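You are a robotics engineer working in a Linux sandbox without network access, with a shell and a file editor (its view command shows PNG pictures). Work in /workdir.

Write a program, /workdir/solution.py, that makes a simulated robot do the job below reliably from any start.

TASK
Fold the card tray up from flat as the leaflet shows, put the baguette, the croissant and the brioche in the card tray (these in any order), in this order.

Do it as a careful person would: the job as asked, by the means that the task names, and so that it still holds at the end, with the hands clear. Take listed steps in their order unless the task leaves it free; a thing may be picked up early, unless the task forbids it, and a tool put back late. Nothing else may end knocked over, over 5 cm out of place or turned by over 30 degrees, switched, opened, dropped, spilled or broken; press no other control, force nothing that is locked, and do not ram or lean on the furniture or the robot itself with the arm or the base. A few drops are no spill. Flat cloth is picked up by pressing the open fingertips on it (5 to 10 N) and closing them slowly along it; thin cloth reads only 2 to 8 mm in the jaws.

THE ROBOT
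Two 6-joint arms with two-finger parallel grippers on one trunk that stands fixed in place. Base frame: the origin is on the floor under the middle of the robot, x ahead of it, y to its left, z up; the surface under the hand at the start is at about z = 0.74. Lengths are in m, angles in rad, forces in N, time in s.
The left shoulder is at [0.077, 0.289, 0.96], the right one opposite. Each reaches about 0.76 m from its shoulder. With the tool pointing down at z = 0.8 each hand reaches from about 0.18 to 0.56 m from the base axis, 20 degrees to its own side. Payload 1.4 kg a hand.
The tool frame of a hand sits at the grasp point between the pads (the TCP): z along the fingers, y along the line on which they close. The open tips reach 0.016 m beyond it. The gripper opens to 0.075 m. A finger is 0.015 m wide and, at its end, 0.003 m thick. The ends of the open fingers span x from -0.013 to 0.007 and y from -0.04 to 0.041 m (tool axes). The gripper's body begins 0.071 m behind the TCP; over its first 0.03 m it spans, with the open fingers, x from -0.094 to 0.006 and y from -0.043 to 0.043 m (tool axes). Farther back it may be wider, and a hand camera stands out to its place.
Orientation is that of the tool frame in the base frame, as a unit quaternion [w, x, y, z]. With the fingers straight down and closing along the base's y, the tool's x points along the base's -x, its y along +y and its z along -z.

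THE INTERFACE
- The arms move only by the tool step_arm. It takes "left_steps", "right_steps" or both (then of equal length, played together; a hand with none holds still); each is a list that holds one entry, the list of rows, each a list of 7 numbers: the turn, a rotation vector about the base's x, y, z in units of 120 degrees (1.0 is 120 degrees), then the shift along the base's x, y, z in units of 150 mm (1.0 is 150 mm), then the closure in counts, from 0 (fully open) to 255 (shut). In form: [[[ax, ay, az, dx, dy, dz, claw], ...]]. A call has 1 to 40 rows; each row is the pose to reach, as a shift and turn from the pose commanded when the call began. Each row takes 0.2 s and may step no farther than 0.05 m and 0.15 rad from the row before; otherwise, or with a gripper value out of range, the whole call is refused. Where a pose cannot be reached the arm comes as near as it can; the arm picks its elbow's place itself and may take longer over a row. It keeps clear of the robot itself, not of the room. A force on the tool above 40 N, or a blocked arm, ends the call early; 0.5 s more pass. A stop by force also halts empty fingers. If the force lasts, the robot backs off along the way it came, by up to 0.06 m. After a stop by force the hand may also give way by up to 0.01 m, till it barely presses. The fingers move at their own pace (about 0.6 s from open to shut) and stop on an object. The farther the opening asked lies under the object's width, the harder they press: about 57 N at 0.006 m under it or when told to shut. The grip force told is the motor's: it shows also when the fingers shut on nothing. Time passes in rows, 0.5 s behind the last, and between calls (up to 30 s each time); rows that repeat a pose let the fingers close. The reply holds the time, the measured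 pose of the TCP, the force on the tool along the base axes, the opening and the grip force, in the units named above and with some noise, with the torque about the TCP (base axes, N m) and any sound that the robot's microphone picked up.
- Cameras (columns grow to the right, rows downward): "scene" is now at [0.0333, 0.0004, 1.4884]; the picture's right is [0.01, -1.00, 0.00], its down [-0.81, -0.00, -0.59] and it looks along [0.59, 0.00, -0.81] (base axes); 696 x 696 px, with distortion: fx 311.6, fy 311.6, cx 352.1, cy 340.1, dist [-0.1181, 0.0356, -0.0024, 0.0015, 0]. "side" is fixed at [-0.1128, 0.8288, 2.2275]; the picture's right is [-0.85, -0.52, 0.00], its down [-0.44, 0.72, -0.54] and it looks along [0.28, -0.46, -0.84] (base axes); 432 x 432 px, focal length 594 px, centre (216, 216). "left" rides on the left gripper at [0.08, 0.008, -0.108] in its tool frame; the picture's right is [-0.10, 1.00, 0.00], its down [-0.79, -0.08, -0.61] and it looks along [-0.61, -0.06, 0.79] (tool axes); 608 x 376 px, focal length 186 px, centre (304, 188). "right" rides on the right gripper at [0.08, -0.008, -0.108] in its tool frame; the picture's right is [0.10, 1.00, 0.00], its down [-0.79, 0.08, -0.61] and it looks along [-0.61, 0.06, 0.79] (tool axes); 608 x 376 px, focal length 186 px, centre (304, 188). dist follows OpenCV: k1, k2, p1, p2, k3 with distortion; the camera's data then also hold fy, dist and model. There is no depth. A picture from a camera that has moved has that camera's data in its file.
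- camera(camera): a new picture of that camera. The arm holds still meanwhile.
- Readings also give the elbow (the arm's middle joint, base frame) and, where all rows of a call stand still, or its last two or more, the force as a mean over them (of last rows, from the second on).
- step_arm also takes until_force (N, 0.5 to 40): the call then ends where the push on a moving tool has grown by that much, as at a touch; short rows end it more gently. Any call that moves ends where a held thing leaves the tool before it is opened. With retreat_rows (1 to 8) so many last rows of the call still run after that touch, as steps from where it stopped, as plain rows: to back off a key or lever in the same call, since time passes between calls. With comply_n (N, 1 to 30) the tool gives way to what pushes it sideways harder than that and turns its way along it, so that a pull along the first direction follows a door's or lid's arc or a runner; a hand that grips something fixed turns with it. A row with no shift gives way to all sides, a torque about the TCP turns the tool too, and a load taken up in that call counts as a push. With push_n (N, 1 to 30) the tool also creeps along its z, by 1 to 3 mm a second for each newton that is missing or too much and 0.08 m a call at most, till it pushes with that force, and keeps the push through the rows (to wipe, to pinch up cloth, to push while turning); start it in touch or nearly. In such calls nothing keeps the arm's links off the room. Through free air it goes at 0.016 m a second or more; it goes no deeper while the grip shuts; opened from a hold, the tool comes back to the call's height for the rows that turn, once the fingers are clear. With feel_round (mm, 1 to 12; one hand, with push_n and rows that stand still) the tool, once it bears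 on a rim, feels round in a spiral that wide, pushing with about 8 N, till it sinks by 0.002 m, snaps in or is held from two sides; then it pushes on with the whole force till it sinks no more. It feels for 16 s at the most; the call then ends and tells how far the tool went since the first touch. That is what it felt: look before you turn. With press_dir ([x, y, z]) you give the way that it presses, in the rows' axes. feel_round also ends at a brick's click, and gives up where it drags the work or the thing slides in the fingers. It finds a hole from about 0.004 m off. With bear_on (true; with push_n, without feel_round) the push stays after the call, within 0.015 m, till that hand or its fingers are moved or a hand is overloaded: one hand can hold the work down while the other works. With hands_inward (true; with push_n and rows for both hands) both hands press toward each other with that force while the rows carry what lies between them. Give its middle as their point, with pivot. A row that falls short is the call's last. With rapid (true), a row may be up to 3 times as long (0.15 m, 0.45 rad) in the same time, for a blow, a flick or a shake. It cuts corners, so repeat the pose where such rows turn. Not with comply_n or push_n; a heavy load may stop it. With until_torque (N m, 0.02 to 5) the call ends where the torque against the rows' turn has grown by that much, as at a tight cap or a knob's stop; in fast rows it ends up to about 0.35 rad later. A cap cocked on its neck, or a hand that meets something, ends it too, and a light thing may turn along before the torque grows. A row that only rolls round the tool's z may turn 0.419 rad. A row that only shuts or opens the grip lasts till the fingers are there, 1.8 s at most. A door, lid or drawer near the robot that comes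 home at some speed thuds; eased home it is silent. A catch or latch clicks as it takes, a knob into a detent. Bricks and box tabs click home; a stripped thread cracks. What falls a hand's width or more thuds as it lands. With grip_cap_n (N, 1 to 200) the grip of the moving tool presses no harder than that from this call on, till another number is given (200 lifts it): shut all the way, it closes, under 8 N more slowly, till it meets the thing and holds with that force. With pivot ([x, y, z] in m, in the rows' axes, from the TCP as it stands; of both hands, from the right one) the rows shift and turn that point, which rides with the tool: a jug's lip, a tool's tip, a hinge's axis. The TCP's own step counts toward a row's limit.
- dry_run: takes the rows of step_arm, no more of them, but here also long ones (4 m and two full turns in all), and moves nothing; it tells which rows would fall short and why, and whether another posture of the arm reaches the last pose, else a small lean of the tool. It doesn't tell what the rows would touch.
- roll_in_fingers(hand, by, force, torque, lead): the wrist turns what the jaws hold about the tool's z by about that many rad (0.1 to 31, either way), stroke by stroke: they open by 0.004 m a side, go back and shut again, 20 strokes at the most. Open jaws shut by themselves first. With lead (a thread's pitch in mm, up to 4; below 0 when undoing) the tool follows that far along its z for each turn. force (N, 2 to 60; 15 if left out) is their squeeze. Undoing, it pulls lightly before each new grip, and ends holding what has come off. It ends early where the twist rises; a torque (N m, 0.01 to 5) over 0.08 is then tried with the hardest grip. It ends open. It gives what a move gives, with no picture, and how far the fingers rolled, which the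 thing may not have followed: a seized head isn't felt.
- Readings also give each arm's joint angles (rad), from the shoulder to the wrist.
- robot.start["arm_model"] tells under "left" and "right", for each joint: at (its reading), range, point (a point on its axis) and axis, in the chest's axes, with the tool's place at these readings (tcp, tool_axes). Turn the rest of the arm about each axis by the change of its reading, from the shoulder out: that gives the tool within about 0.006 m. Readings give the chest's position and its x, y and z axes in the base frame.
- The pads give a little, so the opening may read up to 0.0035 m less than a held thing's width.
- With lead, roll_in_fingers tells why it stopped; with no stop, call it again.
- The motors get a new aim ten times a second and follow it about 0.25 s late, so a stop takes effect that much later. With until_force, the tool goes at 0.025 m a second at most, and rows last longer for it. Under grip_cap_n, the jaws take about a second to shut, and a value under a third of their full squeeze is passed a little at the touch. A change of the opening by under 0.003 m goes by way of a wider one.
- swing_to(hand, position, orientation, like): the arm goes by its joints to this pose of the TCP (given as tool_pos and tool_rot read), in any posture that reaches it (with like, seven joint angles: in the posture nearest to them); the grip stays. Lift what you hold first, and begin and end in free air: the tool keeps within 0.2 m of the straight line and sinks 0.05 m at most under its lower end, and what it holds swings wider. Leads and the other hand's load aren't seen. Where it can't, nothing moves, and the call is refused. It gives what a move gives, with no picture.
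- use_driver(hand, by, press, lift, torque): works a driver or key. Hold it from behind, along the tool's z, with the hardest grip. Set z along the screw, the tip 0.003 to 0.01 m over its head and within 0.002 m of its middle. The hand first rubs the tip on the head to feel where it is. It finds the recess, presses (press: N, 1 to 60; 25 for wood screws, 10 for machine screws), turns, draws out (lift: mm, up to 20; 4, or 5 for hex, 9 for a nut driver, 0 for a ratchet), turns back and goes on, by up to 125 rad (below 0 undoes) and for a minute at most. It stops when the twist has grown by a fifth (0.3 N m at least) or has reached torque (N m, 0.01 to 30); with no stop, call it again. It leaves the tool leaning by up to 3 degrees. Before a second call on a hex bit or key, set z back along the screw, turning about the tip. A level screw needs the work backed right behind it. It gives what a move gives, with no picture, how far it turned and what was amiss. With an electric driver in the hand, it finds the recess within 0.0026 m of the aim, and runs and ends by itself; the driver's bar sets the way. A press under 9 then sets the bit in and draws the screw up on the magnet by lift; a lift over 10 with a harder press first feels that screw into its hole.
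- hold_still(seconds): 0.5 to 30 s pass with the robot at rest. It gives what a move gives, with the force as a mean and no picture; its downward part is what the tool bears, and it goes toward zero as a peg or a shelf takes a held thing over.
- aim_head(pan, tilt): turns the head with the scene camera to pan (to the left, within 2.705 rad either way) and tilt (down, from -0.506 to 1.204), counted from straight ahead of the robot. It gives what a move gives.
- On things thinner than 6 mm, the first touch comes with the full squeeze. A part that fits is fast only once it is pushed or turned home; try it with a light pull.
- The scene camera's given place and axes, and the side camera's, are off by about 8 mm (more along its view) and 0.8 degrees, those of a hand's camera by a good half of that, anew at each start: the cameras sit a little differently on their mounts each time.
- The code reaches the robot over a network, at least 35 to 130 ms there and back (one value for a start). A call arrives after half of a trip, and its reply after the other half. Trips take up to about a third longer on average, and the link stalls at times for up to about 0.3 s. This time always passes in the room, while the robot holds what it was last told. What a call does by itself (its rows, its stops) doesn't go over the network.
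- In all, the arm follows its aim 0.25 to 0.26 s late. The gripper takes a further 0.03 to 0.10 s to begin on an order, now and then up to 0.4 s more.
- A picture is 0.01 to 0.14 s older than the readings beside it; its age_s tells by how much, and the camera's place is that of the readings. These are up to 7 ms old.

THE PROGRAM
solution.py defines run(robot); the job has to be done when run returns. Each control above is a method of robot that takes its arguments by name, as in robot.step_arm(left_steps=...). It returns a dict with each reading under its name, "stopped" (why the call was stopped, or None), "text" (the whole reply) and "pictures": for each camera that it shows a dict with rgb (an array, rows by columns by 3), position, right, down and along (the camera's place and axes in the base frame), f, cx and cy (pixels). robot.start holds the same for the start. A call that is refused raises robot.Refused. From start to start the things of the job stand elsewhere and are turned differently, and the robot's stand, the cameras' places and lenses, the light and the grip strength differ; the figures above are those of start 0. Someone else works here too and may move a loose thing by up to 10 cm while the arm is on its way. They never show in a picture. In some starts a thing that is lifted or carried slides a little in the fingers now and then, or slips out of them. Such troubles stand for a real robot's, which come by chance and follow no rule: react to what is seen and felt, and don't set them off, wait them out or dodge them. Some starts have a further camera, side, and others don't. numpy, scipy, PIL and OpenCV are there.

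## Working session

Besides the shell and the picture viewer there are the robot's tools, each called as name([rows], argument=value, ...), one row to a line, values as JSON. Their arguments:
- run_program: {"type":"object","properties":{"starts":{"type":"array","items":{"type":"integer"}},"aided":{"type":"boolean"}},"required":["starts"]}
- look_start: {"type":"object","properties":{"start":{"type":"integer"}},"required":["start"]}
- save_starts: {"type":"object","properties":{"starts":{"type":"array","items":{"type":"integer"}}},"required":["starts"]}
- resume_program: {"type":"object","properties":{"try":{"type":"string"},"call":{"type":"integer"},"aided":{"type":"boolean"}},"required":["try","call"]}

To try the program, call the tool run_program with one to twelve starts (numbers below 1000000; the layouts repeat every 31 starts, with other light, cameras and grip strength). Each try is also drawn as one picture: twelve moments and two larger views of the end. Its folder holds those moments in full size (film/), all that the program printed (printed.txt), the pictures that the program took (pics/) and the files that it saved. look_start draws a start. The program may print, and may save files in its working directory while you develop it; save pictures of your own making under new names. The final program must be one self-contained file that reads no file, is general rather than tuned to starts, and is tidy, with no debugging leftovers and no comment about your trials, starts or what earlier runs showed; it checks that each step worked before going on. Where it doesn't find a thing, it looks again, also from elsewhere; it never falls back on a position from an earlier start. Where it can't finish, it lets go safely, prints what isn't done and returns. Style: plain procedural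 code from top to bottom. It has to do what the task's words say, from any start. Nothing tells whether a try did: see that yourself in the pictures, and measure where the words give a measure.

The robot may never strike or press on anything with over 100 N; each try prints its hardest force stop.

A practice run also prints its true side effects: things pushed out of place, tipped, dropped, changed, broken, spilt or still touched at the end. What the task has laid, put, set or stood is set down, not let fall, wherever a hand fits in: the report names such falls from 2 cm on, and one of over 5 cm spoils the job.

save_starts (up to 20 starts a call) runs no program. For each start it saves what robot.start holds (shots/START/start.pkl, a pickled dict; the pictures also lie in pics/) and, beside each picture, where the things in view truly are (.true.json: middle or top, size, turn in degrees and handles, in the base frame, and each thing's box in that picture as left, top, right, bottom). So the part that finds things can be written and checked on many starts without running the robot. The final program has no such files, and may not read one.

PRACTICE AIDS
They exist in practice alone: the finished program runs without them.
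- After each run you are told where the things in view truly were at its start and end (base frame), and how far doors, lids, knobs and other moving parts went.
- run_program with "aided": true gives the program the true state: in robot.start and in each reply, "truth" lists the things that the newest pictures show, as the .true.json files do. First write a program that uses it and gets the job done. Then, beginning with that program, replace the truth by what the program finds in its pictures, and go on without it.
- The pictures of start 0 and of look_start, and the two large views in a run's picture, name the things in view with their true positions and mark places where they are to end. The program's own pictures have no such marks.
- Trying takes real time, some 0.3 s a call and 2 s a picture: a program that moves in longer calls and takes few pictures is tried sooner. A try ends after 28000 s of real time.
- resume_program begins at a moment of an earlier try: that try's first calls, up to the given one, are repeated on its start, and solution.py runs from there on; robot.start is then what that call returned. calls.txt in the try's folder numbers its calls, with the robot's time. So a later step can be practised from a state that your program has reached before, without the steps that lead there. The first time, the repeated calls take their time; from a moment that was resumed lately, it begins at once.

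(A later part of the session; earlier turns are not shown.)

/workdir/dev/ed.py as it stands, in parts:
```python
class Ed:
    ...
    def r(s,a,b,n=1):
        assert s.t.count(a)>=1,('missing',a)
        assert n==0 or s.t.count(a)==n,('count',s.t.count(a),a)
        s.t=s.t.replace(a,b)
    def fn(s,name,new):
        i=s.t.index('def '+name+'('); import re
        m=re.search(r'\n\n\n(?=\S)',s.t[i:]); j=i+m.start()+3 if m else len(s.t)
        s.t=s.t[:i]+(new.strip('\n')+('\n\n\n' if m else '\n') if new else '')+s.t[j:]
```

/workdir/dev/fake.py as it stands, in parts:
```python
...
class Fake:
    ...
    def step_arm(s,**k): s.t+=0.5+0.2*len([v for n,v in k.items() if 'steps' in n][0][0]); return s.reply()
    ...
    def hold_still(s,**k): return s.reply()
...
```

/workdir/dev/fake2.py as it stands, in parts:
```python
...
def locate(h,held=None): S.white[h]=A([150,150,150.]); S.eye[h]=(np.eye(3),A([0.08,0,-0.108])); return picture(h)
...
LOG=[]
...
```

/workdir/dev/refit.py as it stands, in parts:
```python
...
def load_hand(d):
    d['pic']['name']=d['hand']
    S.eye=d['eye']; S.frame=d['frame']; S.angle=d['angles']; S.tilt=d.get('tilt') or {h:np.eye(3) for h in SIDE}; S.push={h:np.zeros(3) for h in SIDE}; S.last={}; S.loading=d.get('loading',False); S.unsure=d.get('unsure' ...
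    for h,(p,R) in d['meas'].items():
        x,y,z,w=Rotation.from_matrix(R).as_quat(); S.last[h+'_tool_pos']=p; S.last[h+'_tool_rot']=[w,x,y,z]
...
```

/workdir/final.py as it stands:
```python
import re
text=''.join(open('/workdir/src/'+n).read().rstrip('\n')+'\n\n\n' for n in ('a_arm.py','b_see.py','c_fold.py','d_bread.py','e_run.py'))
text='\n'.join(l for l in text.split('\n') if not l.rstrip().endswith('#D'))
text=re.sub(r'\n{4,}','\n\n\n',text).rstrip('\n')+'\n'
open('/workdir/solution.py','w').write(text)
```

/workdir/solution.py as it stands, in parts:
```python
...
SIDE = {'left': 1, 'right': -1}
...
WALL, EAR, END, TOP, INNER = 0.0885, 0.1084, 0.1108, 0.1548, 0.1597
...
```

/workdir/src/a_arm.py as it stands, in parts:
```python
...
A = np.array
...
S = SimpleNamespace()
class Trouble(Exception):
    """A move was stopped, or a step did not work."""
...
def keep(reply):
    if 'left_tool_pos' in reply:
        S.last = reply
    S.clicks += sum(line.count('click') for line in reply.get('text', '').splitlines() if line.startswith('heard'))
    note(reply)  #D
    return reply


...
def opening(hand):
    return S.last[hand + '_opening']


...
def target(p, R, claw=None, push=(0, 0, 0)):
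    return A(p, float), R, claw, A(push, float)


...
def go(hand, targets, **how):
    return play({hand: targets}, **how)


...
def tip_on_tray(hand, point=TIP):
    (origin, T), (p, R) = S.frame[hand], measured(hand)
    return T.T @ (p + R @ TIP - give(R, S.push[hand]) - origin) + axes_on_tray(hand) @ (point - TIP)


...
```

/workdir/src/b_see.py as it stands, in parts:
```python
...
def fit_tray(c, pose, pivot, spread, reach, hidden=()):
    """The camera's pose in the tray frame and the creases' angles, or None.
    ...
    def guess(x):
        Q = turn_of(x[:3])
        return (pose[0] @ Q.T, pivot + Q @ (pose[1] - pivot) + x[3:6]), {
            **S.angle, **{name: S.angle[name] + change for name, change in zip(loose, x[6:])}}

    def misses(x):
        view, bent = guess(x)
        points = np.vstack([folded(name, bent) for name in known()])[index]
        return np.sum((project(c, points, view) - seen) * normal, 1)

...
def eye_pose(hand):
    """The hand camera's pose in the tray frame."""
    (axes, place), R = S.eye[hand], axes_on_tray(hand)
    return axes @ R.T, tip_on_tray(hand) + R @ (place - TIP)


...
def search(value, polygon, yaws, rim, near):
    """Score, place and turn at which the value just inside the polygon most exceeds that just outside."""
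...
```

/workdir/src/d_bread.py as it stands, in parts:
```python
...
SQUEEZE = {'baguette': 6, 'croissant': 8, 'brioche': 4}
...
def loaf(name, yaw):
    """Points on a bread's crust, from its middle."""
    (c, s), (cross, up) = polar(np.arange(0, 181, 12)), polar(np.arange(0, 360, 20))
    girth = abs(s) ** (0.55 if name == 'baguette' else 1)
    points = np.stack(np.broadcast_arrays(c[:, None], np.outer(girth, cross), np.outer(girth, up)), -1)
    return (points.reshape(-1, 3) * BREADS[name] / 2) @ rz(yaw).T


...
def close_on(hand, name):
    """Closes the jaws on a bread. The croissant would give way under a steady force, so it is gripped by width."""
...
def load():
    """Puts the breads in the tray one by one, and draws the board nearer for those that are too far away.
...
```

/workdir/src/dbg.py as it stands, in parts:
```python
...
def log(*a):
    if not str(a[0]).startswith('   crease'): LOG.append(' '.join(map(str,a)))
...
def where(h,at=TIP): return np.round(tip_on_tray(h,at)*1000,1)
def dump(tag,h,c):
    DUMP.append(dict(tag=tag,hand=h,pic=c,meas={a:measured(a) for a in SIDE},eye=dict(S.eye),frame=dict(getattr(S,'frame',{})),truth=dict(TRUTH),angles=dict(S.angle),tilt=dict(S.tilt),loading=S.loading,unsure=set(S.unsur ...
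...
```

```bash
cd /workdir; grep -n "^WALL\|^EAR\|WALL, EAR\b.*=" src/b_see.py | head -3; python3 - <<'EOF'
import sys; sys.path.insert(0,'dev')
from ed import Ed
with Ed('d_bread.py') as e:
    e.r("'croissant': 8,","'croissant': 2,")
    e.r("reply[hand + '_gripper_force'] < 0.8","reply[hand + '_gripper_force'] < 0.5")
    e.fn('close_on','''def close_on(hand, name):
    """Closes the jaws gently on a bread and waits till they rest.

    The croissant gives way so softly that they may miss the touch and press on; then they open and close anew.
    """
    for _ in range(3):
        go(hand, [target(*S.goal[hand], 255)], least=2, grip_cap_n=SQUEEZE[name])
        for _ in range(10):
            before = opening(hand)
            reply = keep(S.robot.hold_still(seconds=0.5))
            log('  gripped', where(hand), opening(hand), S.last[hand + '_gripper_force'])  #D
            if name == 'croissant' and 0.03 < opening(hand) < 0.0445 and reply[hand + '_gripper_force'] > 9:
                break
            if before - opening(hand) < 0.001:
                return reply
        keep(S.robot.step_arm(**{hand + '_steps': [[[0] * 7] * 5]}))
        S.claw[hand] = 0
    raise Trouble('the jaws do not come to rest on the %s' % name)
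''')
with Ed('b_see.py') as e:
    e.r('''"""The camera's pose in the tray frame and the creases' angles, or None.''','''"""The camera's pose in the tray frame and how many points of the outline agree with it, or None.''')
    e.r('''    if (abs(misses(x)) < 1).sum() < enough or (mask * wood).sum() > foreign * (mask * card).sum():
        return None
    return guess(x)''','''    agreeing = (abs(misses(x)) < 1).sum()
    if agreeing < enough or (mask * wood).sum() > foreign * (mask * card).sum():
        return None
    return guess(x)[0], agreeing''')
    e.r("(np.linalg.norm(shift) < 0.016)","(np.linalg.norm(shift) < 0.024)")
    e.r('''    """Finds, with the hand's camera, where the tray lies by this hand's readings and how they tilt the tool."""
''','''    """Finds, with the hand's camera, where the tray lies by this hand's readings and how they tilt the tool.

    The blank has many parallel edges, so a hand's first look, and one that fails, is fitted from several guesses.
    """
''')
    e.r('''    spread = [0.005] * 6 if hand in S.white else [0.04] * 3 + [0.01] * 3
    if S.loading:
        spread = [0.003] * 3 + [0.005, 0.005, 0.001]
    dump('locate', hand, c)  #D
    fit = fit_tray(c, eye_pose(hand), tip_on_tray(hand), spread, 40, hidden)
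    if fit is None:
''','''    spread = [0.003] * 3 + [0.005, 0.005, 0.001] if S.loading else [0.005] * 6
    dump('locate', hand, c)  #D
    (axes, place), tip = eye_pose(hand), tip_on_tray(hand)
    fit = fit_tray(c, (axes, place), tip, spread, 40, hidden) if hand in S.white or S.loading else None
    if fit is None and not S.loading:
        fits = [fit_tray(c, (axes, place + offset), tip + offset, [0.04] * 3 + [0.01] * 3, 40, hidden)
                for offset in 0.02 * A([[0, 0, 0], [1, 0, 0], [-1, 0, 0], [0, 1, 0], [0, -1, 0]])]
        fit = max((fit for fit in fits if fit and fit[1] >= 100), key=lambda fit: fit[1], default=None)
    if fit is None:
''')
EOF
grep -n "locate(" src/*.py; grep -n "S.white" src/*.py
python3 - <<'EOF'
import glob,re,numpy as np
for f in sorted(glob.glob('/workdir/runs/0[89]*_start*/log.txt')):
    t=open(f).read()
    if 'BREAD' not in t or '094' in f or '093' in f: continue
    s=[m for m in re.finditer(r'survey \[([^\]]*)\] ([\d.-]+).*\n((?:  bread .*\n){3})',t)]
    if not s: continue
    m=s[-1]; o=np.array([float(x) for x in m[1].split()])[:2]
    out=[]
    for l in m[3].splitlines():
        v=re.findall(r'\[([^\]]*)\]',l)
        if len(v)<2: continue
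        a=np.array([float(x) for x in v[0].split()]); b=np.array([float(x) for x in v[1].replace(',',' ').split()])
        out.append('%s seen %s true %s z%.0f'%(l.split()[1][:4],((a-o)*1000).round().astype(int),((b[:2]-o)*1000).round().astype(int),b[2]*1000))
    print(f[14:-8],' | '.join(out[1:]))
EOF
```

```text
4:WALL, EAR, END, TOP, INNER = 0.0885, 0.1084, 0.1108, 0.1548, 0.1597
src/b_see.py:241:def locate(hand, hidden=()):
src/c_fold.py:34:    locate(hand)
src/c_fold.py:92:        locate(hand)
src/c_fold.py:248:    locate('left')
src/c_fold.py:412:        locate('left')
src/c_fold.py:453:        locate(hand)
src/c_fold.py:604:    locate(hand)
src/d_bread.py:227:        c = locate(hand, others + [tip_on_tray(hand) + (offset + 1.3 * shape) @ axes_on_tray(hand).T])
src/d_bread.py:263:        locate(hand)
src/b_see.py:250:    fit = fit_tray(c, (axes, place), tip, spread, 40, hidden) if hand in S.white or S.loading else None
src/b_see.py:257:    view, S.white[hand] = fit[0], c['white']
src/d_bread.py:57:    value = cv2.morphologyEx(crust(top, S.white[hand]), cv2.MORPH_CLOSE, disk(2))
src/d_bread.py:261:    if hand not in S.white:
src/e_run.py:13:    S.aim, S.claw, S.goal, S.push, S.wound, S.eye, S.white = {}, {}, {}, {}, {}, {}, {}
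```

```bash
cd /workdir; python3 - <<'EOF'
import sys; sys.path.insert(0,'dev')
from ed import Ed
with Ed('b_see.py') as e:
    e.r("so a hand's first look, and one that fails, is fitted","so a hand's first look is fitted")
    e.r('''    fit = fit_tray(c, (axes, place), tip, spread, 40, hidden) if hand in S.white or S.loading else None
    if fit is None and not S.loading:
''','''    if hand in S.white or S.loading:
        fit = fit_tray(c, (axes, place), tip, spread, 40, hidden)
    else:
''')
    e.r("max((fit for fit in fits if fit and fit[1] >= 100), key","max(filter(None, fits), key")
EOF
sed -n '/^def locate/,/^    return c/p' src/b_see.py
python3 - <<'EOF'
import glob,re,numpy as np
for f in sorted(glob.glob('/workdir/runs/0[89]*_start*/log.txt')):
    t=open(f).read()
    if 'BREAD' not in t or '/094' in f or '/093' in f: continue
    L=t.splitlines(); k=max(i for i,l in enumerate(L) if l.startswith('  bread baguette'))
    sv=[l for l in L[:k] if l.startswith('survey')][-1]
    o=np.array([float(x) for x in re.search(r'\[([^\]]*)\]',sv)[1].split()])[:2]
    out=[]
    for l in L[k:k+3]:
        v=re.findall(r'\[([^\]]*)\]',l)
        if len(v)<2: continue
        a=np.array([float(x) for x in v[0].split()]); b=np.array([float(x) for x in v[1].replace(',',' ').split()])
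        out.append('%s seen %s true %s z%.0f'%(l.split()[1][:4],((a-o)*1000).round().astype(int),((b[:2]-o)*1000).round().astype(int),b[2]*1000))
    print(f[14:-8],' | '.join(out[1:]))
EOF
```

```text
def locate(hand, hidden=()):
    """Finds, with the hand's camera, where the tray lies by this hand's readings and how they tilt the tool.

    The blank has many parallel edges, so a hand's first look is fitted from several guesses.
    """
    c = picture(hand) if hand in S.eye else calibrate(hand)
    spread = [0.003] * 3 + [0.005, 0.005, 0.001] if S.loading else [0.005] * 6
    dump('locate', hand, c)  #D
    (axes, place), tip = eye_pose(hand), tip_on_tray(hand)
    if hand in S.white or S.loading:
        fit = fit_tray(c, (axes, place), tip, spread, 40, hidden)
    else:
        fits = [fit_tray(c, (axes, place + offset), tip + offset, [0.04] * 3 + [0.01] * 3, 40, hidden)
                for offset in 0.02 * A([[0, 0, 0], [1, 0, 0], [-1, 0, 0], [0, 1, 0], [0, -1, 0]])]
        fit = max(filter(None, fits), key=lambda fit: fit[1], default=None)
    if fit is None:
        raise Trouble('the tray is not where it was')
    view, S.white[hand] = fit[0], c['white']
    (p, R), (axes, place), T = measured(hand), S.eye[hand], S.frame[hand][1]
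    true = view[0].T @ axes
    S.tilt[hand] = R @ (T @ true).T
    S.frame[hand] = p + R @ TIP - T @ (view[1] + true @ (TIP - place)), T
    if not S.loading:
        S.height[hand] = S.frame[hand][0][2] - S.tray[0][2]
    log('  locate', hand, S.frame[hand][0], np.degrees(vector_of(S.tilt[hand])).round(1))  #D
    return c
086_start1 croi seen [-38  36] true [-36  50] z761 | brio seen [-30 -66] true [-29 -65] z770
086_start16 croi seen [-58  56] true [-49  49] z761 | brio seen [-33 -72] true [-34 -72] z770
086_start19 croi seen [-52  60] true [-44  54] z761 | brio seen [ 108 -360] true [ 103 -357] z780
086_start22 croi seen [-53  57] true [-43  49] z761 | brio seen [-33 -68] true [-33 -70] z770
086_start23 croi seen [-34  33] true [-38  43] z761 | brio seen [  76 -290] true [  80 -291] z780
086_start24 croi seen [-47  19] true [-38  35] z761 | brio seen [-42 -73] true [-43 -73] z770
086_start28 croi seen [-51  41] true [-34  40] z761 | brio seen [-36 -64] true [-35 -67] z770
086_start29 croi seen [-45  43] true [-29  49] z761 | brio seen [-50 -72] true [-50 -66] z770
086_start4 croi seen [-52  38] true [-41  35] z761 | brio seen [-42 -69] true [-41 -68] z770
086_start7 croi seen [-54   9] true [-43  21] z761 | brio seen [-14 -76] true [-11 -78] z770
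086_start8 croi seen [-58  49] true [-42  52] z761 | brio seen [-38 -71] true [-38 -69] z770
091_start12 croi seen [-47  27] true [-44  41] z761 | brio seen [-37 -78] true [-35 -78] z770
091_start17 croi seen [-45  45] true [-34  34] z761 | brio seen [-38 -73] true [-35 -73] z770
091_start18 croi seen [-49  38] true [-37  30] z761 | brio seen [-44 -69] true [-42 -73] z770
091_start21 croi seen [-44  56] true [-35  45] z761 | brio seen [ 104 -309] true [ 102 -313] z780
091_start23 croi seen [-35  28] true [-37  42] z761 | brio seen [-32 -72] true [-37 -75] z770
091_start27 croi seen [-46  29] true [-29  34] z761 | brio seen [-33 -63] true [-31 -65] z770
091_start5 croi seen [-44  53] true [-34  41] z761 | brio seen [-39 -70] true [-40 -74] z770
091_start6 croi seen [-42  49] true [-31  41] z761 | brio seen [-35 -69] true [-33 -70] z770
092_start14 croi seen [-45  54] true [-30  58] z761 | brio seen [-40 -63] true [-39 -61] z770
092_start15 croi seen [-45  34] true [-48  51] z761 | brio seen [-38 -78] true [-39 -77] z770
092_start3 croi seen [-40  49] true [-39  45] z761 | brio seen [-40 -71] true [-42 -76] z770
092_start9 croi seen [-48  48] true [-31  45] z761 | brio seen [-30 -72] true [-29 -75] z770
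```

```bash
cd /workdir; python3 - <<'EOF'
import sys; sys.path.insert(0,'dev')
from ed import Ed
with Ed('d_bread.py') as e:
    e.r("'croissant': (-0.036, 0.035)","'croissant': (-0.036, 0.029)")
    e.r("(abs(middle + 0.85 * loaf(name, yaw))[:, :2] < [WALL, EAR]).all()","(abs(middle + loaf(name, yaw))[:, :2] - 0.013 < [WALL, EAR]).all()")
EOF
cp -r src dev/src_096; ./b.sh; cat > dev/w47.py <<'EOF'
import sys,pickle; sys.path.insert(0,'/workdir/dev')
from refit import *
import solution
for r in ('45','41'):
    d=[d for d in pickle.load(open('/workdir/runs/093_start%s/dump.pkl'%r,'rb')) if d['tag']=='locate'][0]
    load_hand(d); h=d['hand']; c=d['pic']; S.frame=dict(S.frame); S.white={}; S.tilt=dict(S.tilt); S.height={h:0 for h in SIDE}; S.tray=S.frame[h]
    solution.picture=lambda h:c; solution.dump=lambda *a:0; LOG.clear(); locate(h); print(LOG[-1]); locate(h); print(LOG[-2:])
EOF
python3 dev/w47.py; python3 final.py; timeout 100 python3 dev/fake2.py 3 2>&1 | tail -5; sed -n '/^def close_on/,/^def pick/p' solution.py; grep -c "#D" solution.py
```

```text
  locate left [0.413  0.1367 0.7308] [ 0.6 -1.9  1.5]
['   fit 321 365 0.0 [-0. -0. -0.] [-0.  0. -0.] []', '  locate left [0.413  0.1367 0.7308] [ 0.6 -1.9  1.5]']
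  locate left [0.4227 0.1916 0.739 ] [0.6 0.4 1.3]
['   fit 245 268 0.0 [-0.  0. -0.] [ 0.1  0.1 -0. ] []', '  locate left [0.4226 0.1914 0.7391] [0.7 0.4 1.3]']
3 Done: the tray is folded and the breads are in it.
   edge 0.26 [0.38 0.05] [] 229 465 [] []

def close_on(hand, name):
    """Closes the jaws gently on a bread and waits till they rest.

    The croissant gives way so softly that they may miss the touch and press on; then they open and close anew.
    """
    for _ in range(3):
        go(hand, [target(*S.goal[hand], 255)], least=2, grip_cap_n=SQUEEZE[name])
        for _ in range(10):
            before = opening(hand)
            reply = keep(S.robot.hold_still(seconds=0.5))
            if name == 'croissant' and 0.03 < opening(hand) < 0.0445 and reply[hand + '_gripper_force'] > 9:
                break
            if before - opening(hand) < 0.001:
                return reply
        keep(S.robot.step_arm(**{hand + '_steps': [[[0] * 7] * 5]}))
        S.claw[hand] = 0
    raise Trouble('the jaws do not come to rest on the %s' % name)


def pick(hand, name, middle, yaw, R):
0
```

run_program(starts=[63,65,66,68,69,70,71,77,78,79,80,81])

```text
start 63: the program ran to its end; ended at 791 s after 722 calls; force stops 0; side effects: none; picture: runs/096_start63/film.png
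truly, at the start (base frame, m): card tray middle [0.413, 0.098, 0.741], turned -84.0 degrees; baguette middle [0.496, -0.276, 0.77], turned -59.0 degrees; card tray inside top [0.417, 0.098, 0.742], turned -84.0 degrees; croissant middle [0.587, -0.426, 0.771], turned -59.0 degrees; brioche middle [0.515, -0.365, 0.78], turned -59.0 degrees; card tray front wall middle [0.303, 0.086, 0.741], turned to 0.0 degrees (shut 90.0, open 0.0); card tray right front ear middle [0.32, -0.061, 0.741], turned to 0.0 degrees (shut 90.0, open 0.0); card tray right outer wall middle [0.427, -0.035, 0.741], turned to 0.0 degrees (shut 90.0, open 0.0); card tray right wall top middle [0.43, -0.059, 0.741], turned to 0.0 degrees (shut 90.0, open 0.0); card tray left front ear middle [0.289, 0.233, 0.741], turned to 0.0 degrees (shut 90.0, open 0.0); card tray right inner wall middle [0.432, -0.083, 0.741], turned to 0.0 degrees (shut 90.0, open 0.0); card tray left outer wall middle [0.4, 0.23, 0.741], turned to 0.0 degrees (shut 90.0, open 0.0); card tray left wall top middle [0.397, 0.254, 0.741], turned to 0.0 degrees (shut 90.0, open 0.0); card tray back wall middle [0.523, 0.109, 0.741], turned to 0.0 degrees (shut 90.0, open 0.0); card tray left inner wall middle [0.394, 0.278, 0.741], turned to 0.0 degrees (shut 90.0, open 0.0); card tray right back ear middle [0.537, -0.038, 0.741], turned to 0.0 degrees (shut 90.0, open 0.0)
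truly, at the end (base frame, m): card tray middle [0.385, 0.038, 0.741], turned -89.0 degrees; baguette middle [0.428, 0.053, 0.76], turned 3.0 degrees; card tray inside top [0.389, 0.038, 0.742], turned -89.0 degrees; croissant middle [0.345, 0.069, 0.761], turned 17.0 degrees; brioche middle [0.348, -0.035, 0.77], turned -45.0 degrees; card tray left front ear middle [0.332, 0.145, 0.764], turned to 89.7 degrees (shut 90.0, open 0.0); wooden bread board middle [0.543, -0.354, 0.746], turned -59.0 degrees; card tray left wall top middle [0.382, 0.147, 0.785], turned to 88.3 degrees (shut 90.0, open 0.0); card tray left outer wall middle [0.382, 0.149, 0.763], turned to 89.3 degrees (shut 90.0, open 0.0); card tray left inner wall middle [0.382, 0.144, 0.764], turned to 90.7 degrees (shut 90.0, open 0.0)
truly, parts that move: card tray front wall turns from 90 (shut) to 0 (open) degrees: 0 at the start, -0.1 to 144.1 on the way, 86.5 at the end; card tray right front ear turns from 90 (shut) to 0 (open) degrees: 0 at the start, -13.9 to 158.4 on the way, 89.7 at the end; card tray right outer wall turns from 90 (shut) to 0 (open) degrees: 0 at the start, -0.1 to 90.1 on the way, 89.3 at the end; card tray right wall top turns from 90 (shut) to 0 (open) degrees: 0 at the start, 0 to 135.1 on the way, 89.4 at the end; card tray left front ear turns from 90 (shut) to 0 (open) degrees: 0 at the start, -16.1 to 163.6 on the way, 89.7 at the end; card tray right inner wall turns from 90 (shut) to 0 (open) degrees: 0 at the start, -6.3 to 108.2 on the way, 89.7 at the end; card tray left outer wall turns from 90 (shut) to 0 (open) degrees: 0 at the start, -5.3 to 90.6 on the way, 89.3 at the end; card tray left wall top turns from 90 (shut) to 0 (open) degrees: 0 at the start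, -0.2 to 140.3 on the way, 88.3 at the end
Done: the tray is folded and the breads are in it.

start 65: the program ran to its end; ended at 796 s after 764 calls; force stops 1, the hardest at 40 N; side effects: none; picture: runs/096_start65/film.png
truly, at the start (base frame, m): card tray middle [0.419, 0.308, 0.741], turned -104.0 degrees; baguette middle [0.431, -0.199, 0.77], turned 0.0 degrees; card tray inside top [0.423, 0.307, 0.742], turned -104.0 degrees; croissant middle [0.606, -0.2, 0.771], turned 0.0 degrees; brioche middle [0.516, -0.23, 0.78], turned 0.0 degrees; card tray right outer wall middle [0.387, 0.179, 0.741], turned to 0.0 degrees (shut 90.0, open 0.0); card tray right wall top middle [0.381, 0.155, 0.741], turned to 0.0 degrees (shut 90.0, open 0.0); card tray right front ear middle [0.278, 0.19, 0.741], turned to 0.0 degrees (shut 90.0, open 0.0); card tray right inner wall middle [0.376, 0.132, 0.741], turned to 0.0 degrees (shut 90.0, open 0.0); card tray front wall middle [0.312, 0.334, 0.741], turned to 0.0 degrees (shut 90.0, open 0.0); card tray right back ear middle [0.49, 0.138, 0.741], turned to 0.0 degrees (shut 90.0, open 0.0); card tray back wall middle [0.526, 0.281, 0.741], turned to 0.0 degrees (shut 90.0, open 0.0); card tray left outer wall middle [0.451, 0.437, 0.741], turned to 0.0 degrees (shut 90.0, open 0.0); card tray left front ear middle [0.349, 0.478, 0.741], turned to 0.0 degrees (shut 90.0, open 0.0); card tray left wall top middle [0.457, 0.461, 0.741], turned to 0.0 degrees (shut 90.0, open 0.0); card tray left inner wall middle [0.462, 0.484, 0.741], turned to 0.0 degrees (shut 90.0, open 0.0)
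truly, at the end (base frame, m): card tray middle [0.377, 0.151, 0.741], turned -91.0 degrees; baguette middle [0.431, -0.199, 0.77], turned 0.0 degrees; card tray inside top [0.381, 0.151, 0.742], turned -91.0 degrees; croissant middle [0.606, -0.2, 0.771], turned 0.0 degrees; brioche middle [0.516, -0.23, 0.78], turned 0.0 degrees; card tray right wall top middle [0.375, 0.042, 0.785], turned to 88.4 degrees (shut 90.0, open 0.0); card tray right inner wall middle [0.375, 0.045, 0.764], turned to 90.7 degrees (shut 90.0, open 0.0); card tray right outer wall middle [0.375, 0.04, 0.763], turned to 89.3 degrees (shut 90.0, open 0.0); card tray left front ear middle [0.328, 0.264, 0.764], turned to 84.7 degrees (shut 90.0, open 0.0); card tray right front ear middle [0.325, 0.043, 0.764], turned to 89.6 degrees (shut 90.0, open 0.0); card tray right back ear middle [0.425, 0.042, 0.764], turned to 89.7 degrees (shut 90.0, open 0.0); card tray left inner wall middle [0.379, 0.271, 0.787], turned to 55.6 degrees (shut 90.0, open 0.0); card tray front wall middle [0.287, 0.153, 0.763], turned to 85.9 degrees (shut 90.0, open 0.0); card tray left wall top middle [0.379, 0.291, 0.776], turned to 53.2 degrees (shut 90.0, open 0.0); card tray left outer wall middle [0.379, 0.277, 0.757], turned to 48.1 degrees (shut 90.0, open 0.0); card tray back wall middle [0.467, 0.15, 0.763], turned to 86.5 degrees (shut 90.0, open 0.0)
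truly, parts that move: card tray right outer wall turns from 90 (shut) to 0 (open) degrees: 0 at the start, -0.1 to 90.6 on the way, 89.3 at the end; card tray right wall top turns from 90 (shut) to 0 (open) degrees: 0 at the start, 0 to 130.8 on the way, 88.4 at the end; card tray right front ear turns from 90 (shut) to 0 (open) degrees: 0 at the start, -12.2 to 160.6 on the way, 89.6 at the end; card tray right inner wall turns from 90 (shut) to 0 (open) degrees: 0 at the start, -6.2 to 108.3 on the way, 90.7 at the end; card tray front wall turns from 90 (shut) to 0 (open) degrees: 0 at the start, 0 to 143.3 on the way, 85.9 at the end; card tray right back ear turns from 90 (shut) to 0 (open) degrees: 0 at the start, -16.7 to 168.2 on the way, 89.7 at the end; card tray back wall turns from 90 (shut) to 0 (open) degrees: 0 at the start, 0 to 144.8 on the way, 86.5 at the end; card tray left outer wall turns from 90 (shut) to 0 (open) degrees: 0 at the start, -4 to 90.3 on the way, 48.1 at the end
Backing off at 618 s: stopped in row 2 (right hand): the force on the tool passed its limit at 40 N (the readings are from after the stop); the commanded pose is now the measured one
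Backing off at 634 s: the tray is not where it was
Backing off at 647 s: the tray is not where it was
Backing off at 660 s: the tray is not where it was
Backing off at 769 s: an end does not roll over
Backing off at 794 s: a pose is out of reach
Not done: the tray is not folded (a pose is out of reach); the baguette was not seen in the tray; the croissant was not seen in the tray; the brioche was not seen in the tray

start 66: the program ran to its end; ended at 875 s after 791 calls; force stops 0; side effects: none; picture: runs/096_start66/film.png
truly, at the start (base frame, m): card tray middle [0.522, 0.214, 0.741], turned -105.0 degrees; baguette middle [0.444, -0.098, 0.77], turned -55.0 degrees; card tray inside top [0.526, 0.213, 0.742], turned -105.0 degrees; croissant middle [0.543, -0.242, 0.771], turned -55.0 degrees; brioche middle [0.468, -0.185, 0.78], turned -55.0 degrees; card tray front wall middle [0.415, 0.243, 0.741], turned to 0.0 degrees (shut 90.0, open 0.0); card tray right front ear middle [0.378, 0.1, 0.741], turned to 0.0 degrees (shut 90.0, open 0.0); card tray right outer wall middle [0.487, 0.086, 0.741], turned to 0.0 degrees (shut 90.0, open 0.0); card tray right wall top middle [0.481, 0.062, 0.741], turned to 0.0 degrees (shut 90.0, open 0.0); card tray right inner wall middle [0.474, 0.039, 0.741], turned to 0.0 degrees (shut 90.0, open 0.0); card tray left front ear middle [0.456, 0.386, 0.741], turned to 0.0 degrees (shut 90.0, open 0.0); card tray left outer wall middle [0.557, 0.342, 0.741], turned to 0.0 degrees (shut 90.0, open 0.0); card tray left wall top middle [0.563, 0.366, 0.741], turned to 0.0 degrees (shut 90.0, open 0.0); card tray back wall middle [0.629, 0.185, 0.741], turned to 0.0 degrees (shut 90.0, open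 0.0); card tray right back ear middle [0.588, 0.043, 0.741], turned to 0.0 degrees (shut 90.0, open 0.0); card tray left inner wall middle [0.57, 0.389, 0.741], turned to 0.0 degrees (shut 90.0, open 0.0)
truly, at the end (base frame, m): card tray middle [0.402, 0.138, 0.741], turned -93.0 degrees; baguette middle [0.446, 0.139, 0.76], turned 178.0 degrees; card tray inside top [0.406, 0.138, 0.742], turned -93.0 degrees; croissant middle [0.368, 0.182, 0.761], turned -6.0 degrees; brioche middle [0.359, 0.073, 0.77], turned 29.0 degrees; card tray left front ear middle [0.356, 0.249, 0.764], turned to 89.6 degrees (shut 90.0, open 0.0); card tray left wall top middle [0.406, 0.247, 0.785], turned to 88.7 degrees (shut 90.0, open 0.0); card tray left outer wall middle [0.407, 0.249, 0.763], turned to 89.3 degrees (shut 90.0, open 0.0); card tray left inner wall middle [0.406, 0.244, 0.763], turned to 90.3 degrees (shut 90.0, open 0.0); card tray left back ear middle [0.456, 0.244, 0.763], turned to 89.7 degrees (shut 90.0, open 0.0); card tray front wall middle [0.312, 0.142, 0.763], turned to 85.9 degrees (shut 90.0, open 0.0)
truly, parts that move: card tray front wall turns from 90 (shut) to 0 (open) degrees: 0 at the start, 0 to 140.7 on the way, 85.9 at the end; card tray right front ear turns from 90 (shut) to 0 (open) degrees: 0 at the start, -6.9 to 161.6 on the way, 89.6 at the end; card tray right outer wall turns from 90 (shut) to 0 (open) degrees: 0 at the start, -0.1 to 89.7 on the way, 89.3 at the end; card tray right wall top turns from 90 (shut) to 0 (open) degrees: 0 at the start, 0 to 144.1 on the way, 89.6 at the end; card tray right inner wall turns from 90 (shut) to 0 (open) degrees: 0 at the start, -6.2 to 107.4 on the way, 89.4 at the end; card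 tray left front ear turns from 90 (shut) to 0 (open) degrees: 0 at the start, -7.6 to 154.8 on the way, 89.6 at the end; card tray left outer wall turns from 90 (shut) to 0 (open) degrees: 0 at the start, -2.8 to 90.6 on the way, 89.3 at the end; card tray left wall top turns from 90 (shut) to 0 (open) degrees: 0 at the start, -0.2 to 130.6 on the way, 88.7 at the end
Done: the tray is folded and the breads are in it.

start 68: the program ran to its end; ended at 1372 s after 1230 calls; force stops 1, the hardest at 40 N; side effects: none; picture: runs/096_start68/film.png
truly, at the start (base frame, m): card tray middle [0.498, 0.243, 0.741], turned -65.0 degrees; baguette middle [0.4, -0.185, 0.77], turned 13.0 degrees; card tray inside top [0.502, 0.244, 0.742], turned -65.0 degrees; croissant middle [0.57, -0.146, 0.771], turned 13.0 degrees; brioche middle [0.49, -0.195, 0.78], turned 13.0 degrees; card tray front wall middle [0.398, 0.197, 0.741], turned to 0.0 degrees (shut 90.0, open 0.0); card tray left front ear middle [0.338, 0.332, 0.741], turned to 0.0 degrees (shut 90.0, open 0.0); card tray left outer wall middle [0.443, 0.364, 0.741], turned to 0.0 degrees (shut 90.0, open 0.0); card tray right front ear middle [0.461, 0.063, 0.741], turned to 0.0 degrees (shut 90.0, open 0.0); card tray left wall top middle [0.433, 0.386, 0.741], turned to 0.0 degrees (shut 90.0, open 0.0); card tray left inner wall middle [0.423, 0.408, 0.741], turned to 0.0 degrees (shut 90.0, open 0.0); card tray right outer wall middle [0.554, 0.122, 0.741], turned to 0.0 degrees (shut 90.0, open 0.0); card tray right wall top middle [0.564, 0.1, 0.741], turned to 0.0 degrees (shut 90.0, open 0.0); card tray back wall middle [0.599, 0.289, 0.741], turned to 0.0 degrees (shut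 90.0, open 0.0); card tray right inner wall middle [0.574, 0.078, 0.741], turned to 0.0 degrees (shut 90.0, open 0.0); card tray left back ear middle [0.536, 0.423, 0.741], turned to 0.0 degrees (shut 90.0, open 0.0)
truly, at the end (base frame, m): card tray middle [0.371, 0.169, 0.741], turned -88.0 degrees; baguette middle [0.4, -0.185, 0.77], turned 13.0 degrees; card tray inside top [0.375, 0.169, 0.742], turned -88.0 degrees; croissant middle [0.57, -0.146, 0.771], turned 13.0 degrees; brioche middle [0.49, -0.195, 0.78], turned 13.0 degrees; card tray left back ear middle [0.419, 0.29, 0.765], turned to 74.0 degrees (shut 90.0, open 0.0); card tray left front ear middle [0.315, 0.286, 0.764], turned to 73.7 degrees (shut 90.0, open 0.0); card tray left outer wall middle [0.366, 0.302, 0.741], turned to 0.0 degrees (shut 90.0, open 0.0); card tray back wall middle [0.462, 0.172, 0.763], turned to 84.9 degrees (shut 90.0, open 0.0); card tray front wall middle [0.282, 0.165, 0.763], turned to 86.9 degrees (shut 90.0, open 0.0); card tray left wall top middle [0.365, 0.326, 0.741], turned to 0.4 degrees (shut 90.0, open 0.0); card tray right wall top middle [0.376, 0.06, 0.785], turned to 94.3 degrees (shut 90.0, open 0.0); card tray left inner wall middle [0.364, 0.35, 0.741], turned to 0.1 degrees (shut 90.0, open 0.0); card tray right outer wall middle [0.376, 0.058, 0.763], turned to 89.3 degrees (shut 90.0, open 0.0); card tray right inner wall middle [0.376, 0.063, 0.763], turned to 84.8 degrees (shut 90.0, open 0.0); card tray right front ear middle [0.326, 0.058, 0.764], turned to 89.7 degrees (shut 90.0, open 0.0)
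truly, parts that move: card tray front wall turns from 90 (shut) to 0 (open) degrees: 0 at the start, 0 to 142.3 on the way, 86.9 at the end; card tray left front ear turns from 90 (shut) to 0 (open) degrees: 0 at the start, -2.2 to 158.9 on the way, 73.7 at the end; card tray left outer wall turns from 90 (shut) to 0 (open) degrees: 0 at the start, -3.8 to 0.6 on the way, 0 at the end; card tray right front ear turns from 90 (shut) to 0 (open) degrees: 0 at the start, -10.2 to 157.4 on the way, 89.7 at the end; card tray left wall top turns from 90 (shut) to 0 (open) degrees: 0 at the start, -0.2 to 2.6 on the way, 0.4 at the end; card tray left inner wall turns from 90 (shut) to 0 (open) degrees: 0 at the start, 0 to 0.6 on the way, 0.1 at the end; card tray right outer wall turns from 90 (shut) to 0 (open) degrees: 0 at the start, -0.1 to 95.6 on the way, 89.3 at the end; card tray right wall top turns from 90 (shut) to 0 (open) degrees: 0 at the start, -0.6 to 124.8 on the way, 94.3 at the end
Backing off at 608 s: an end flap does not come up; an ear may lie on it
Backing off at 833 s: an end flap does not come up; an ear may lie on it
Backing off at 1082 s: an end flap does not come up; an ear may lie on it
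Backing off at 1263 s: stopped in row 2 (left hand): the force on the tool passed its limit at 40 N (the readings are from after the stop); the commanded pose is now the measured one
Backing off at 1318 s: the tray is not where it was
Backing off at 1370 s: the tray is not where it was
Not done: the tray is not folded (the tray is not where it was); the baguette was not seen in the tray; the croissant was not seen in the tray; the brioche was not seen in the tray

start 69: the program ran to its end; ended at 910 s after 850 calls; force stops 0; side effects: none; picture: runs/096_start69/film.png
truly, at the start (base frame, m): card tray middle [0.507, 0.244, 0.741], turned -63.0 degrees; baguette middle [0.555, -0.245, 0.77], turned 167.0 degrees; card tray inside top [0.511, 0.246, 0.742], turned -63.0 degrees; croissant middle [0.384, -0.204, 0.771], turned 167.0 degrees; brioche middle [0.478, -0.196, 0.78], turned 167.0 degrees; card tray front wall middle [0.409, 0.194, 0.741], turned to 0.0 degrees (shut 90.0, open 0.0); card tray left front ear middle [0.343, 0.327, 0.741], turned to 0.0 degrees (shut 90.0, open 0.0); card tray right front ear middle [0.477, 0.063, 0.741], turned to 0.0 degrees (shut 90.0, open 0.0); card tray left outer wall middle [0.448, 0.363, 0.741], turned to 0.0 degrees (shut 90.0, open 0.0); card tray right outer wall middle [0.567, 0.126, 0.741], turned to 0.0 degrees (shut 90.0, open 0.0); card tray left wall top middle [0.437, 0.385, 0.741], turned to 0.0 degrees (shut 90.0, open 0.0); card tray right wall top middle [0.578, 0.104, 0.741], turned to 0.0 degrees (shut 90.0, open 0.0); card tray left inner wall middle [0.426, 0.406, 0.741], turned to 0.0 degrees (shut 90.0, open 0.0); card tray right inner wall middle [0.589, 0.083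, 0.741], turned to 0.0 degrees (shut 90.0, open 0.0); card tray back wall middle [0.606, 0.294, 0.741], turned to 0.0 degrees (shut 90.0, open 0.0); wooden bread board middle [0.469, -0.224, 0.746], turned 167.0 degrees
truly, at the end (base frame, m): card tray middle [0.391, 0.068, 0.741], turned -94.0 degrees; baguette middle [0.431, 0.054, 0.76], turned 180.0 degrees; card tray inside top [0.395, 0.068, 0.742], turned -94.0 degrees; croissant middle [0.349, 0.108, 0.761], turned 174.0 degrees; brioche middle [0.338, 0.011, 0.77], turned -112.0 degrees; card tray left front ear middle [0.348, 0.18, 0.765], turned to 89.6 degrees (shut 90.0, open 0.0); card tray left wall top middle [0.398, 0.177, 0.785], turned to 88.2 degrees (shut 90.0, open 0.0); card tray left outer wall middle [0.398, 0.179, 0.763], turned to 89.3 degrees (shut 90.0, open 0.0); card tray left inner wall middle [0.398, 0.174, 0.764], turned to 90.8 degrees (shut 90.0, open 0.0); wooden bread board middle [0.469, -0.224, 0.746], turned 167.0 degrees; card tray left back ear middle [0.448, 0.173, 0.764], turned to 89.6 degrees (shut 90.0, open 0.0)
truly, parts that move: card tray front wall turns from 90 (shut) to 0 (open) degrees: 0 at the start, -0.1 to 145.7 on the way, 85.5 at the end; card tray left front ear turns from 90 (shut) to 0 (open) degrees: 0 at the start, -19.7 to 158.4 on the way, 89.6 at the end; card tray right front ear turns from 90 (shut) to 0 (open) degrees: 0 at the start, -19.4 to 154 on the way, 89.6 at the end; card tray left outer wall turns from 90 (shut) to 0 (open) degrees: 0 at the start, -2.8 to 90.6 on the way, 89.3 at the end; card tray right outer wall turns from 90 (shut) to 0 (open) degrees: 0 at the start, -0.1 to 90.6 on the way, 89.3 at the end; card tray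 left wall top turns from 90 (shut) to 0 (open) degrees: 0 at the start, -0.2 to 132.2 on the way, 88.2 at the end; card tray right wall top turns from 90 (shut) to 0 (open) degrees: 0 at the start, 0 to 124.7 on the way, 90.7 at the end; card tray left inner wall turns from 90 (shut) to 0 (open) degrees: 0 at the start, -6.5 to 108.9 on the way, 90.8 at the end
Done: the tray is folded and the breads are in it.

start 70: the program ran to its end; ended at 840 s after 845 calls; force stops 0; side effects: none; picture: runs/096_start70/film.png
truly, at the start (base frame, m): card tray middle [0.503, 0.098, 0.741], turned -88.0 degrees; baguette middle [0.477, -0.307, 0.77], turned -14.0 degrees; card tray inside top [0.507, 0.098, 0.742], turned -88.0 degrees; croissant middle [0.647, -0.35, 0.771], turned -14.0 degrees; brioche middle [0.553, -0.357, 0.78], turned -14.0 degrees; card tray front wall middle [0.392, 0.093, 0.741], turned to 0.0 degrees (shut 90.0, open 0.0); card tray right front ear middle [0.4, -0.055, 0.741], turned to 0.0 degrees (shut 90.0, open 0.0); wooden bread board middle [0.562, -0.329, 0.746], turned -14.0 degrees; card tray right inner wall middle [0.51, -0.083, 0.741], turned to 0.0 degrees (shut 90.0, open 0.0); card tray right wall top middle [0.509, -0.06, 0.741], turned to 0.0 degrees (shut 90.0, open 0.0); card tray left front ear middle [0.388, 0.241, 0.741], turned to 0.0 degrees (shut 90.0, open 0.0); card tray right outer wall middle [0.508, -0.035, 0.741], turned to 0.0 degrees (shut 90.0, open 0.0); card tray left outer wall middle [0.497, 0.23, 0.741], turned to 0.0 degrees (shut 90.0, open 0.0); card tray left wall top middle [0.496, 0.255, 0.741], turned to 0.0 degrees (shut 90.0, open 0.0); card tray right back ear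 middle [0.618, -0.046, 0.741], turned to 0.0 degrees (shut 90.0, open 0.0); card tray left inner wall middle [0.495, 0.279, 0.741], turned to 0.0 degrees (shut 90.0, open 0.0)
truly, at the end (base frame, m): card tray middle [0.401, 0.044, 0.741], turned -88.0 degrees; baguette middle [0.443, 0.047, 0.76], turned 0.0 degrees; card tray inside top [0.405, 0.044, 0.742], turned -88.0 degrees; croissant middle [0.364, 0.086, 0.761], turned 8.0 degrees; brioche middle [0.36, -0.03, 0.77], turned -26.0 degrees; card tray left front ear middle [0.347, 0.151, 0.765], turned to 89.7 degrees (shut 90.0, open 0.0); card tray left wall top middle [0.398, 0.152, 0.785], turned to 88.7 degrees (shut 90.0, open 0.0); card tray left outer wall middle [0.398, 0.155, 0.763], turned to 89.3 degrees (shut 90.0, open 0.0); card tray left inner wall middle [0.398, 0.15, 0.763], turned to 90.4 degrees (shut 90.0, open 0.0); wooden bread board middle [0.57, -0.331, 0.746], turned -15.0 degrees; card tray left back ear middle [0.448, 0.154, 0.764], turned to 89.7 degrees (shut 90.0, open 0.0)
truly, parts that move: card tray front wall turns from 90 (shut) to 0 (open) degrees: 0 at the start, 0 to 143.2 on the way, 85.2 at the end; card tray right front ear turns from 90 (shut) to 0 (open) degrees: 0 at the start, -12.2 to 155.4 on the way, 89.7 at the end; card tray right inner wall turns from 90 (shut) to 0 (open) degrees: 0 at the start, -6.1 to 107.5 on the way, 90.7 at the end; card tray right wall top turns from 90 (shut) to 0 (open) degrees: 0 at the start, -0.1 to 128.2 on the way, 88.3 at the end; card tray left front ear turns from 90 (shut) to 0 (open) degrees: 0 at the start, -13.8 to 161.7 on the way, 89.7 at the end; card tray right outer wall turns from 90 (shut) to 0 (open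) degrees: 0 at the start, -0.1 to 89.9 on the way, 89.3 at the end; card tray left outer wall turns from 90 (shut) to 0 (open) degrees: 0 at the start, -4.3 to 89.8 on the way, 89.3 at the end; card tray left wall top turns from 90 (shut) to 0 (open) degrees: 0 at the start, -0.2 to 127.7 on the way, 88.7 at the end
Backing off at 48 s: the two hands cannot both reach the tray
Backing off at 57 s: the two hands cannot both reach the tray
Backing off at 696 s: the baguette is not in the fingers
Done: the tray is folded and the breads are in it.

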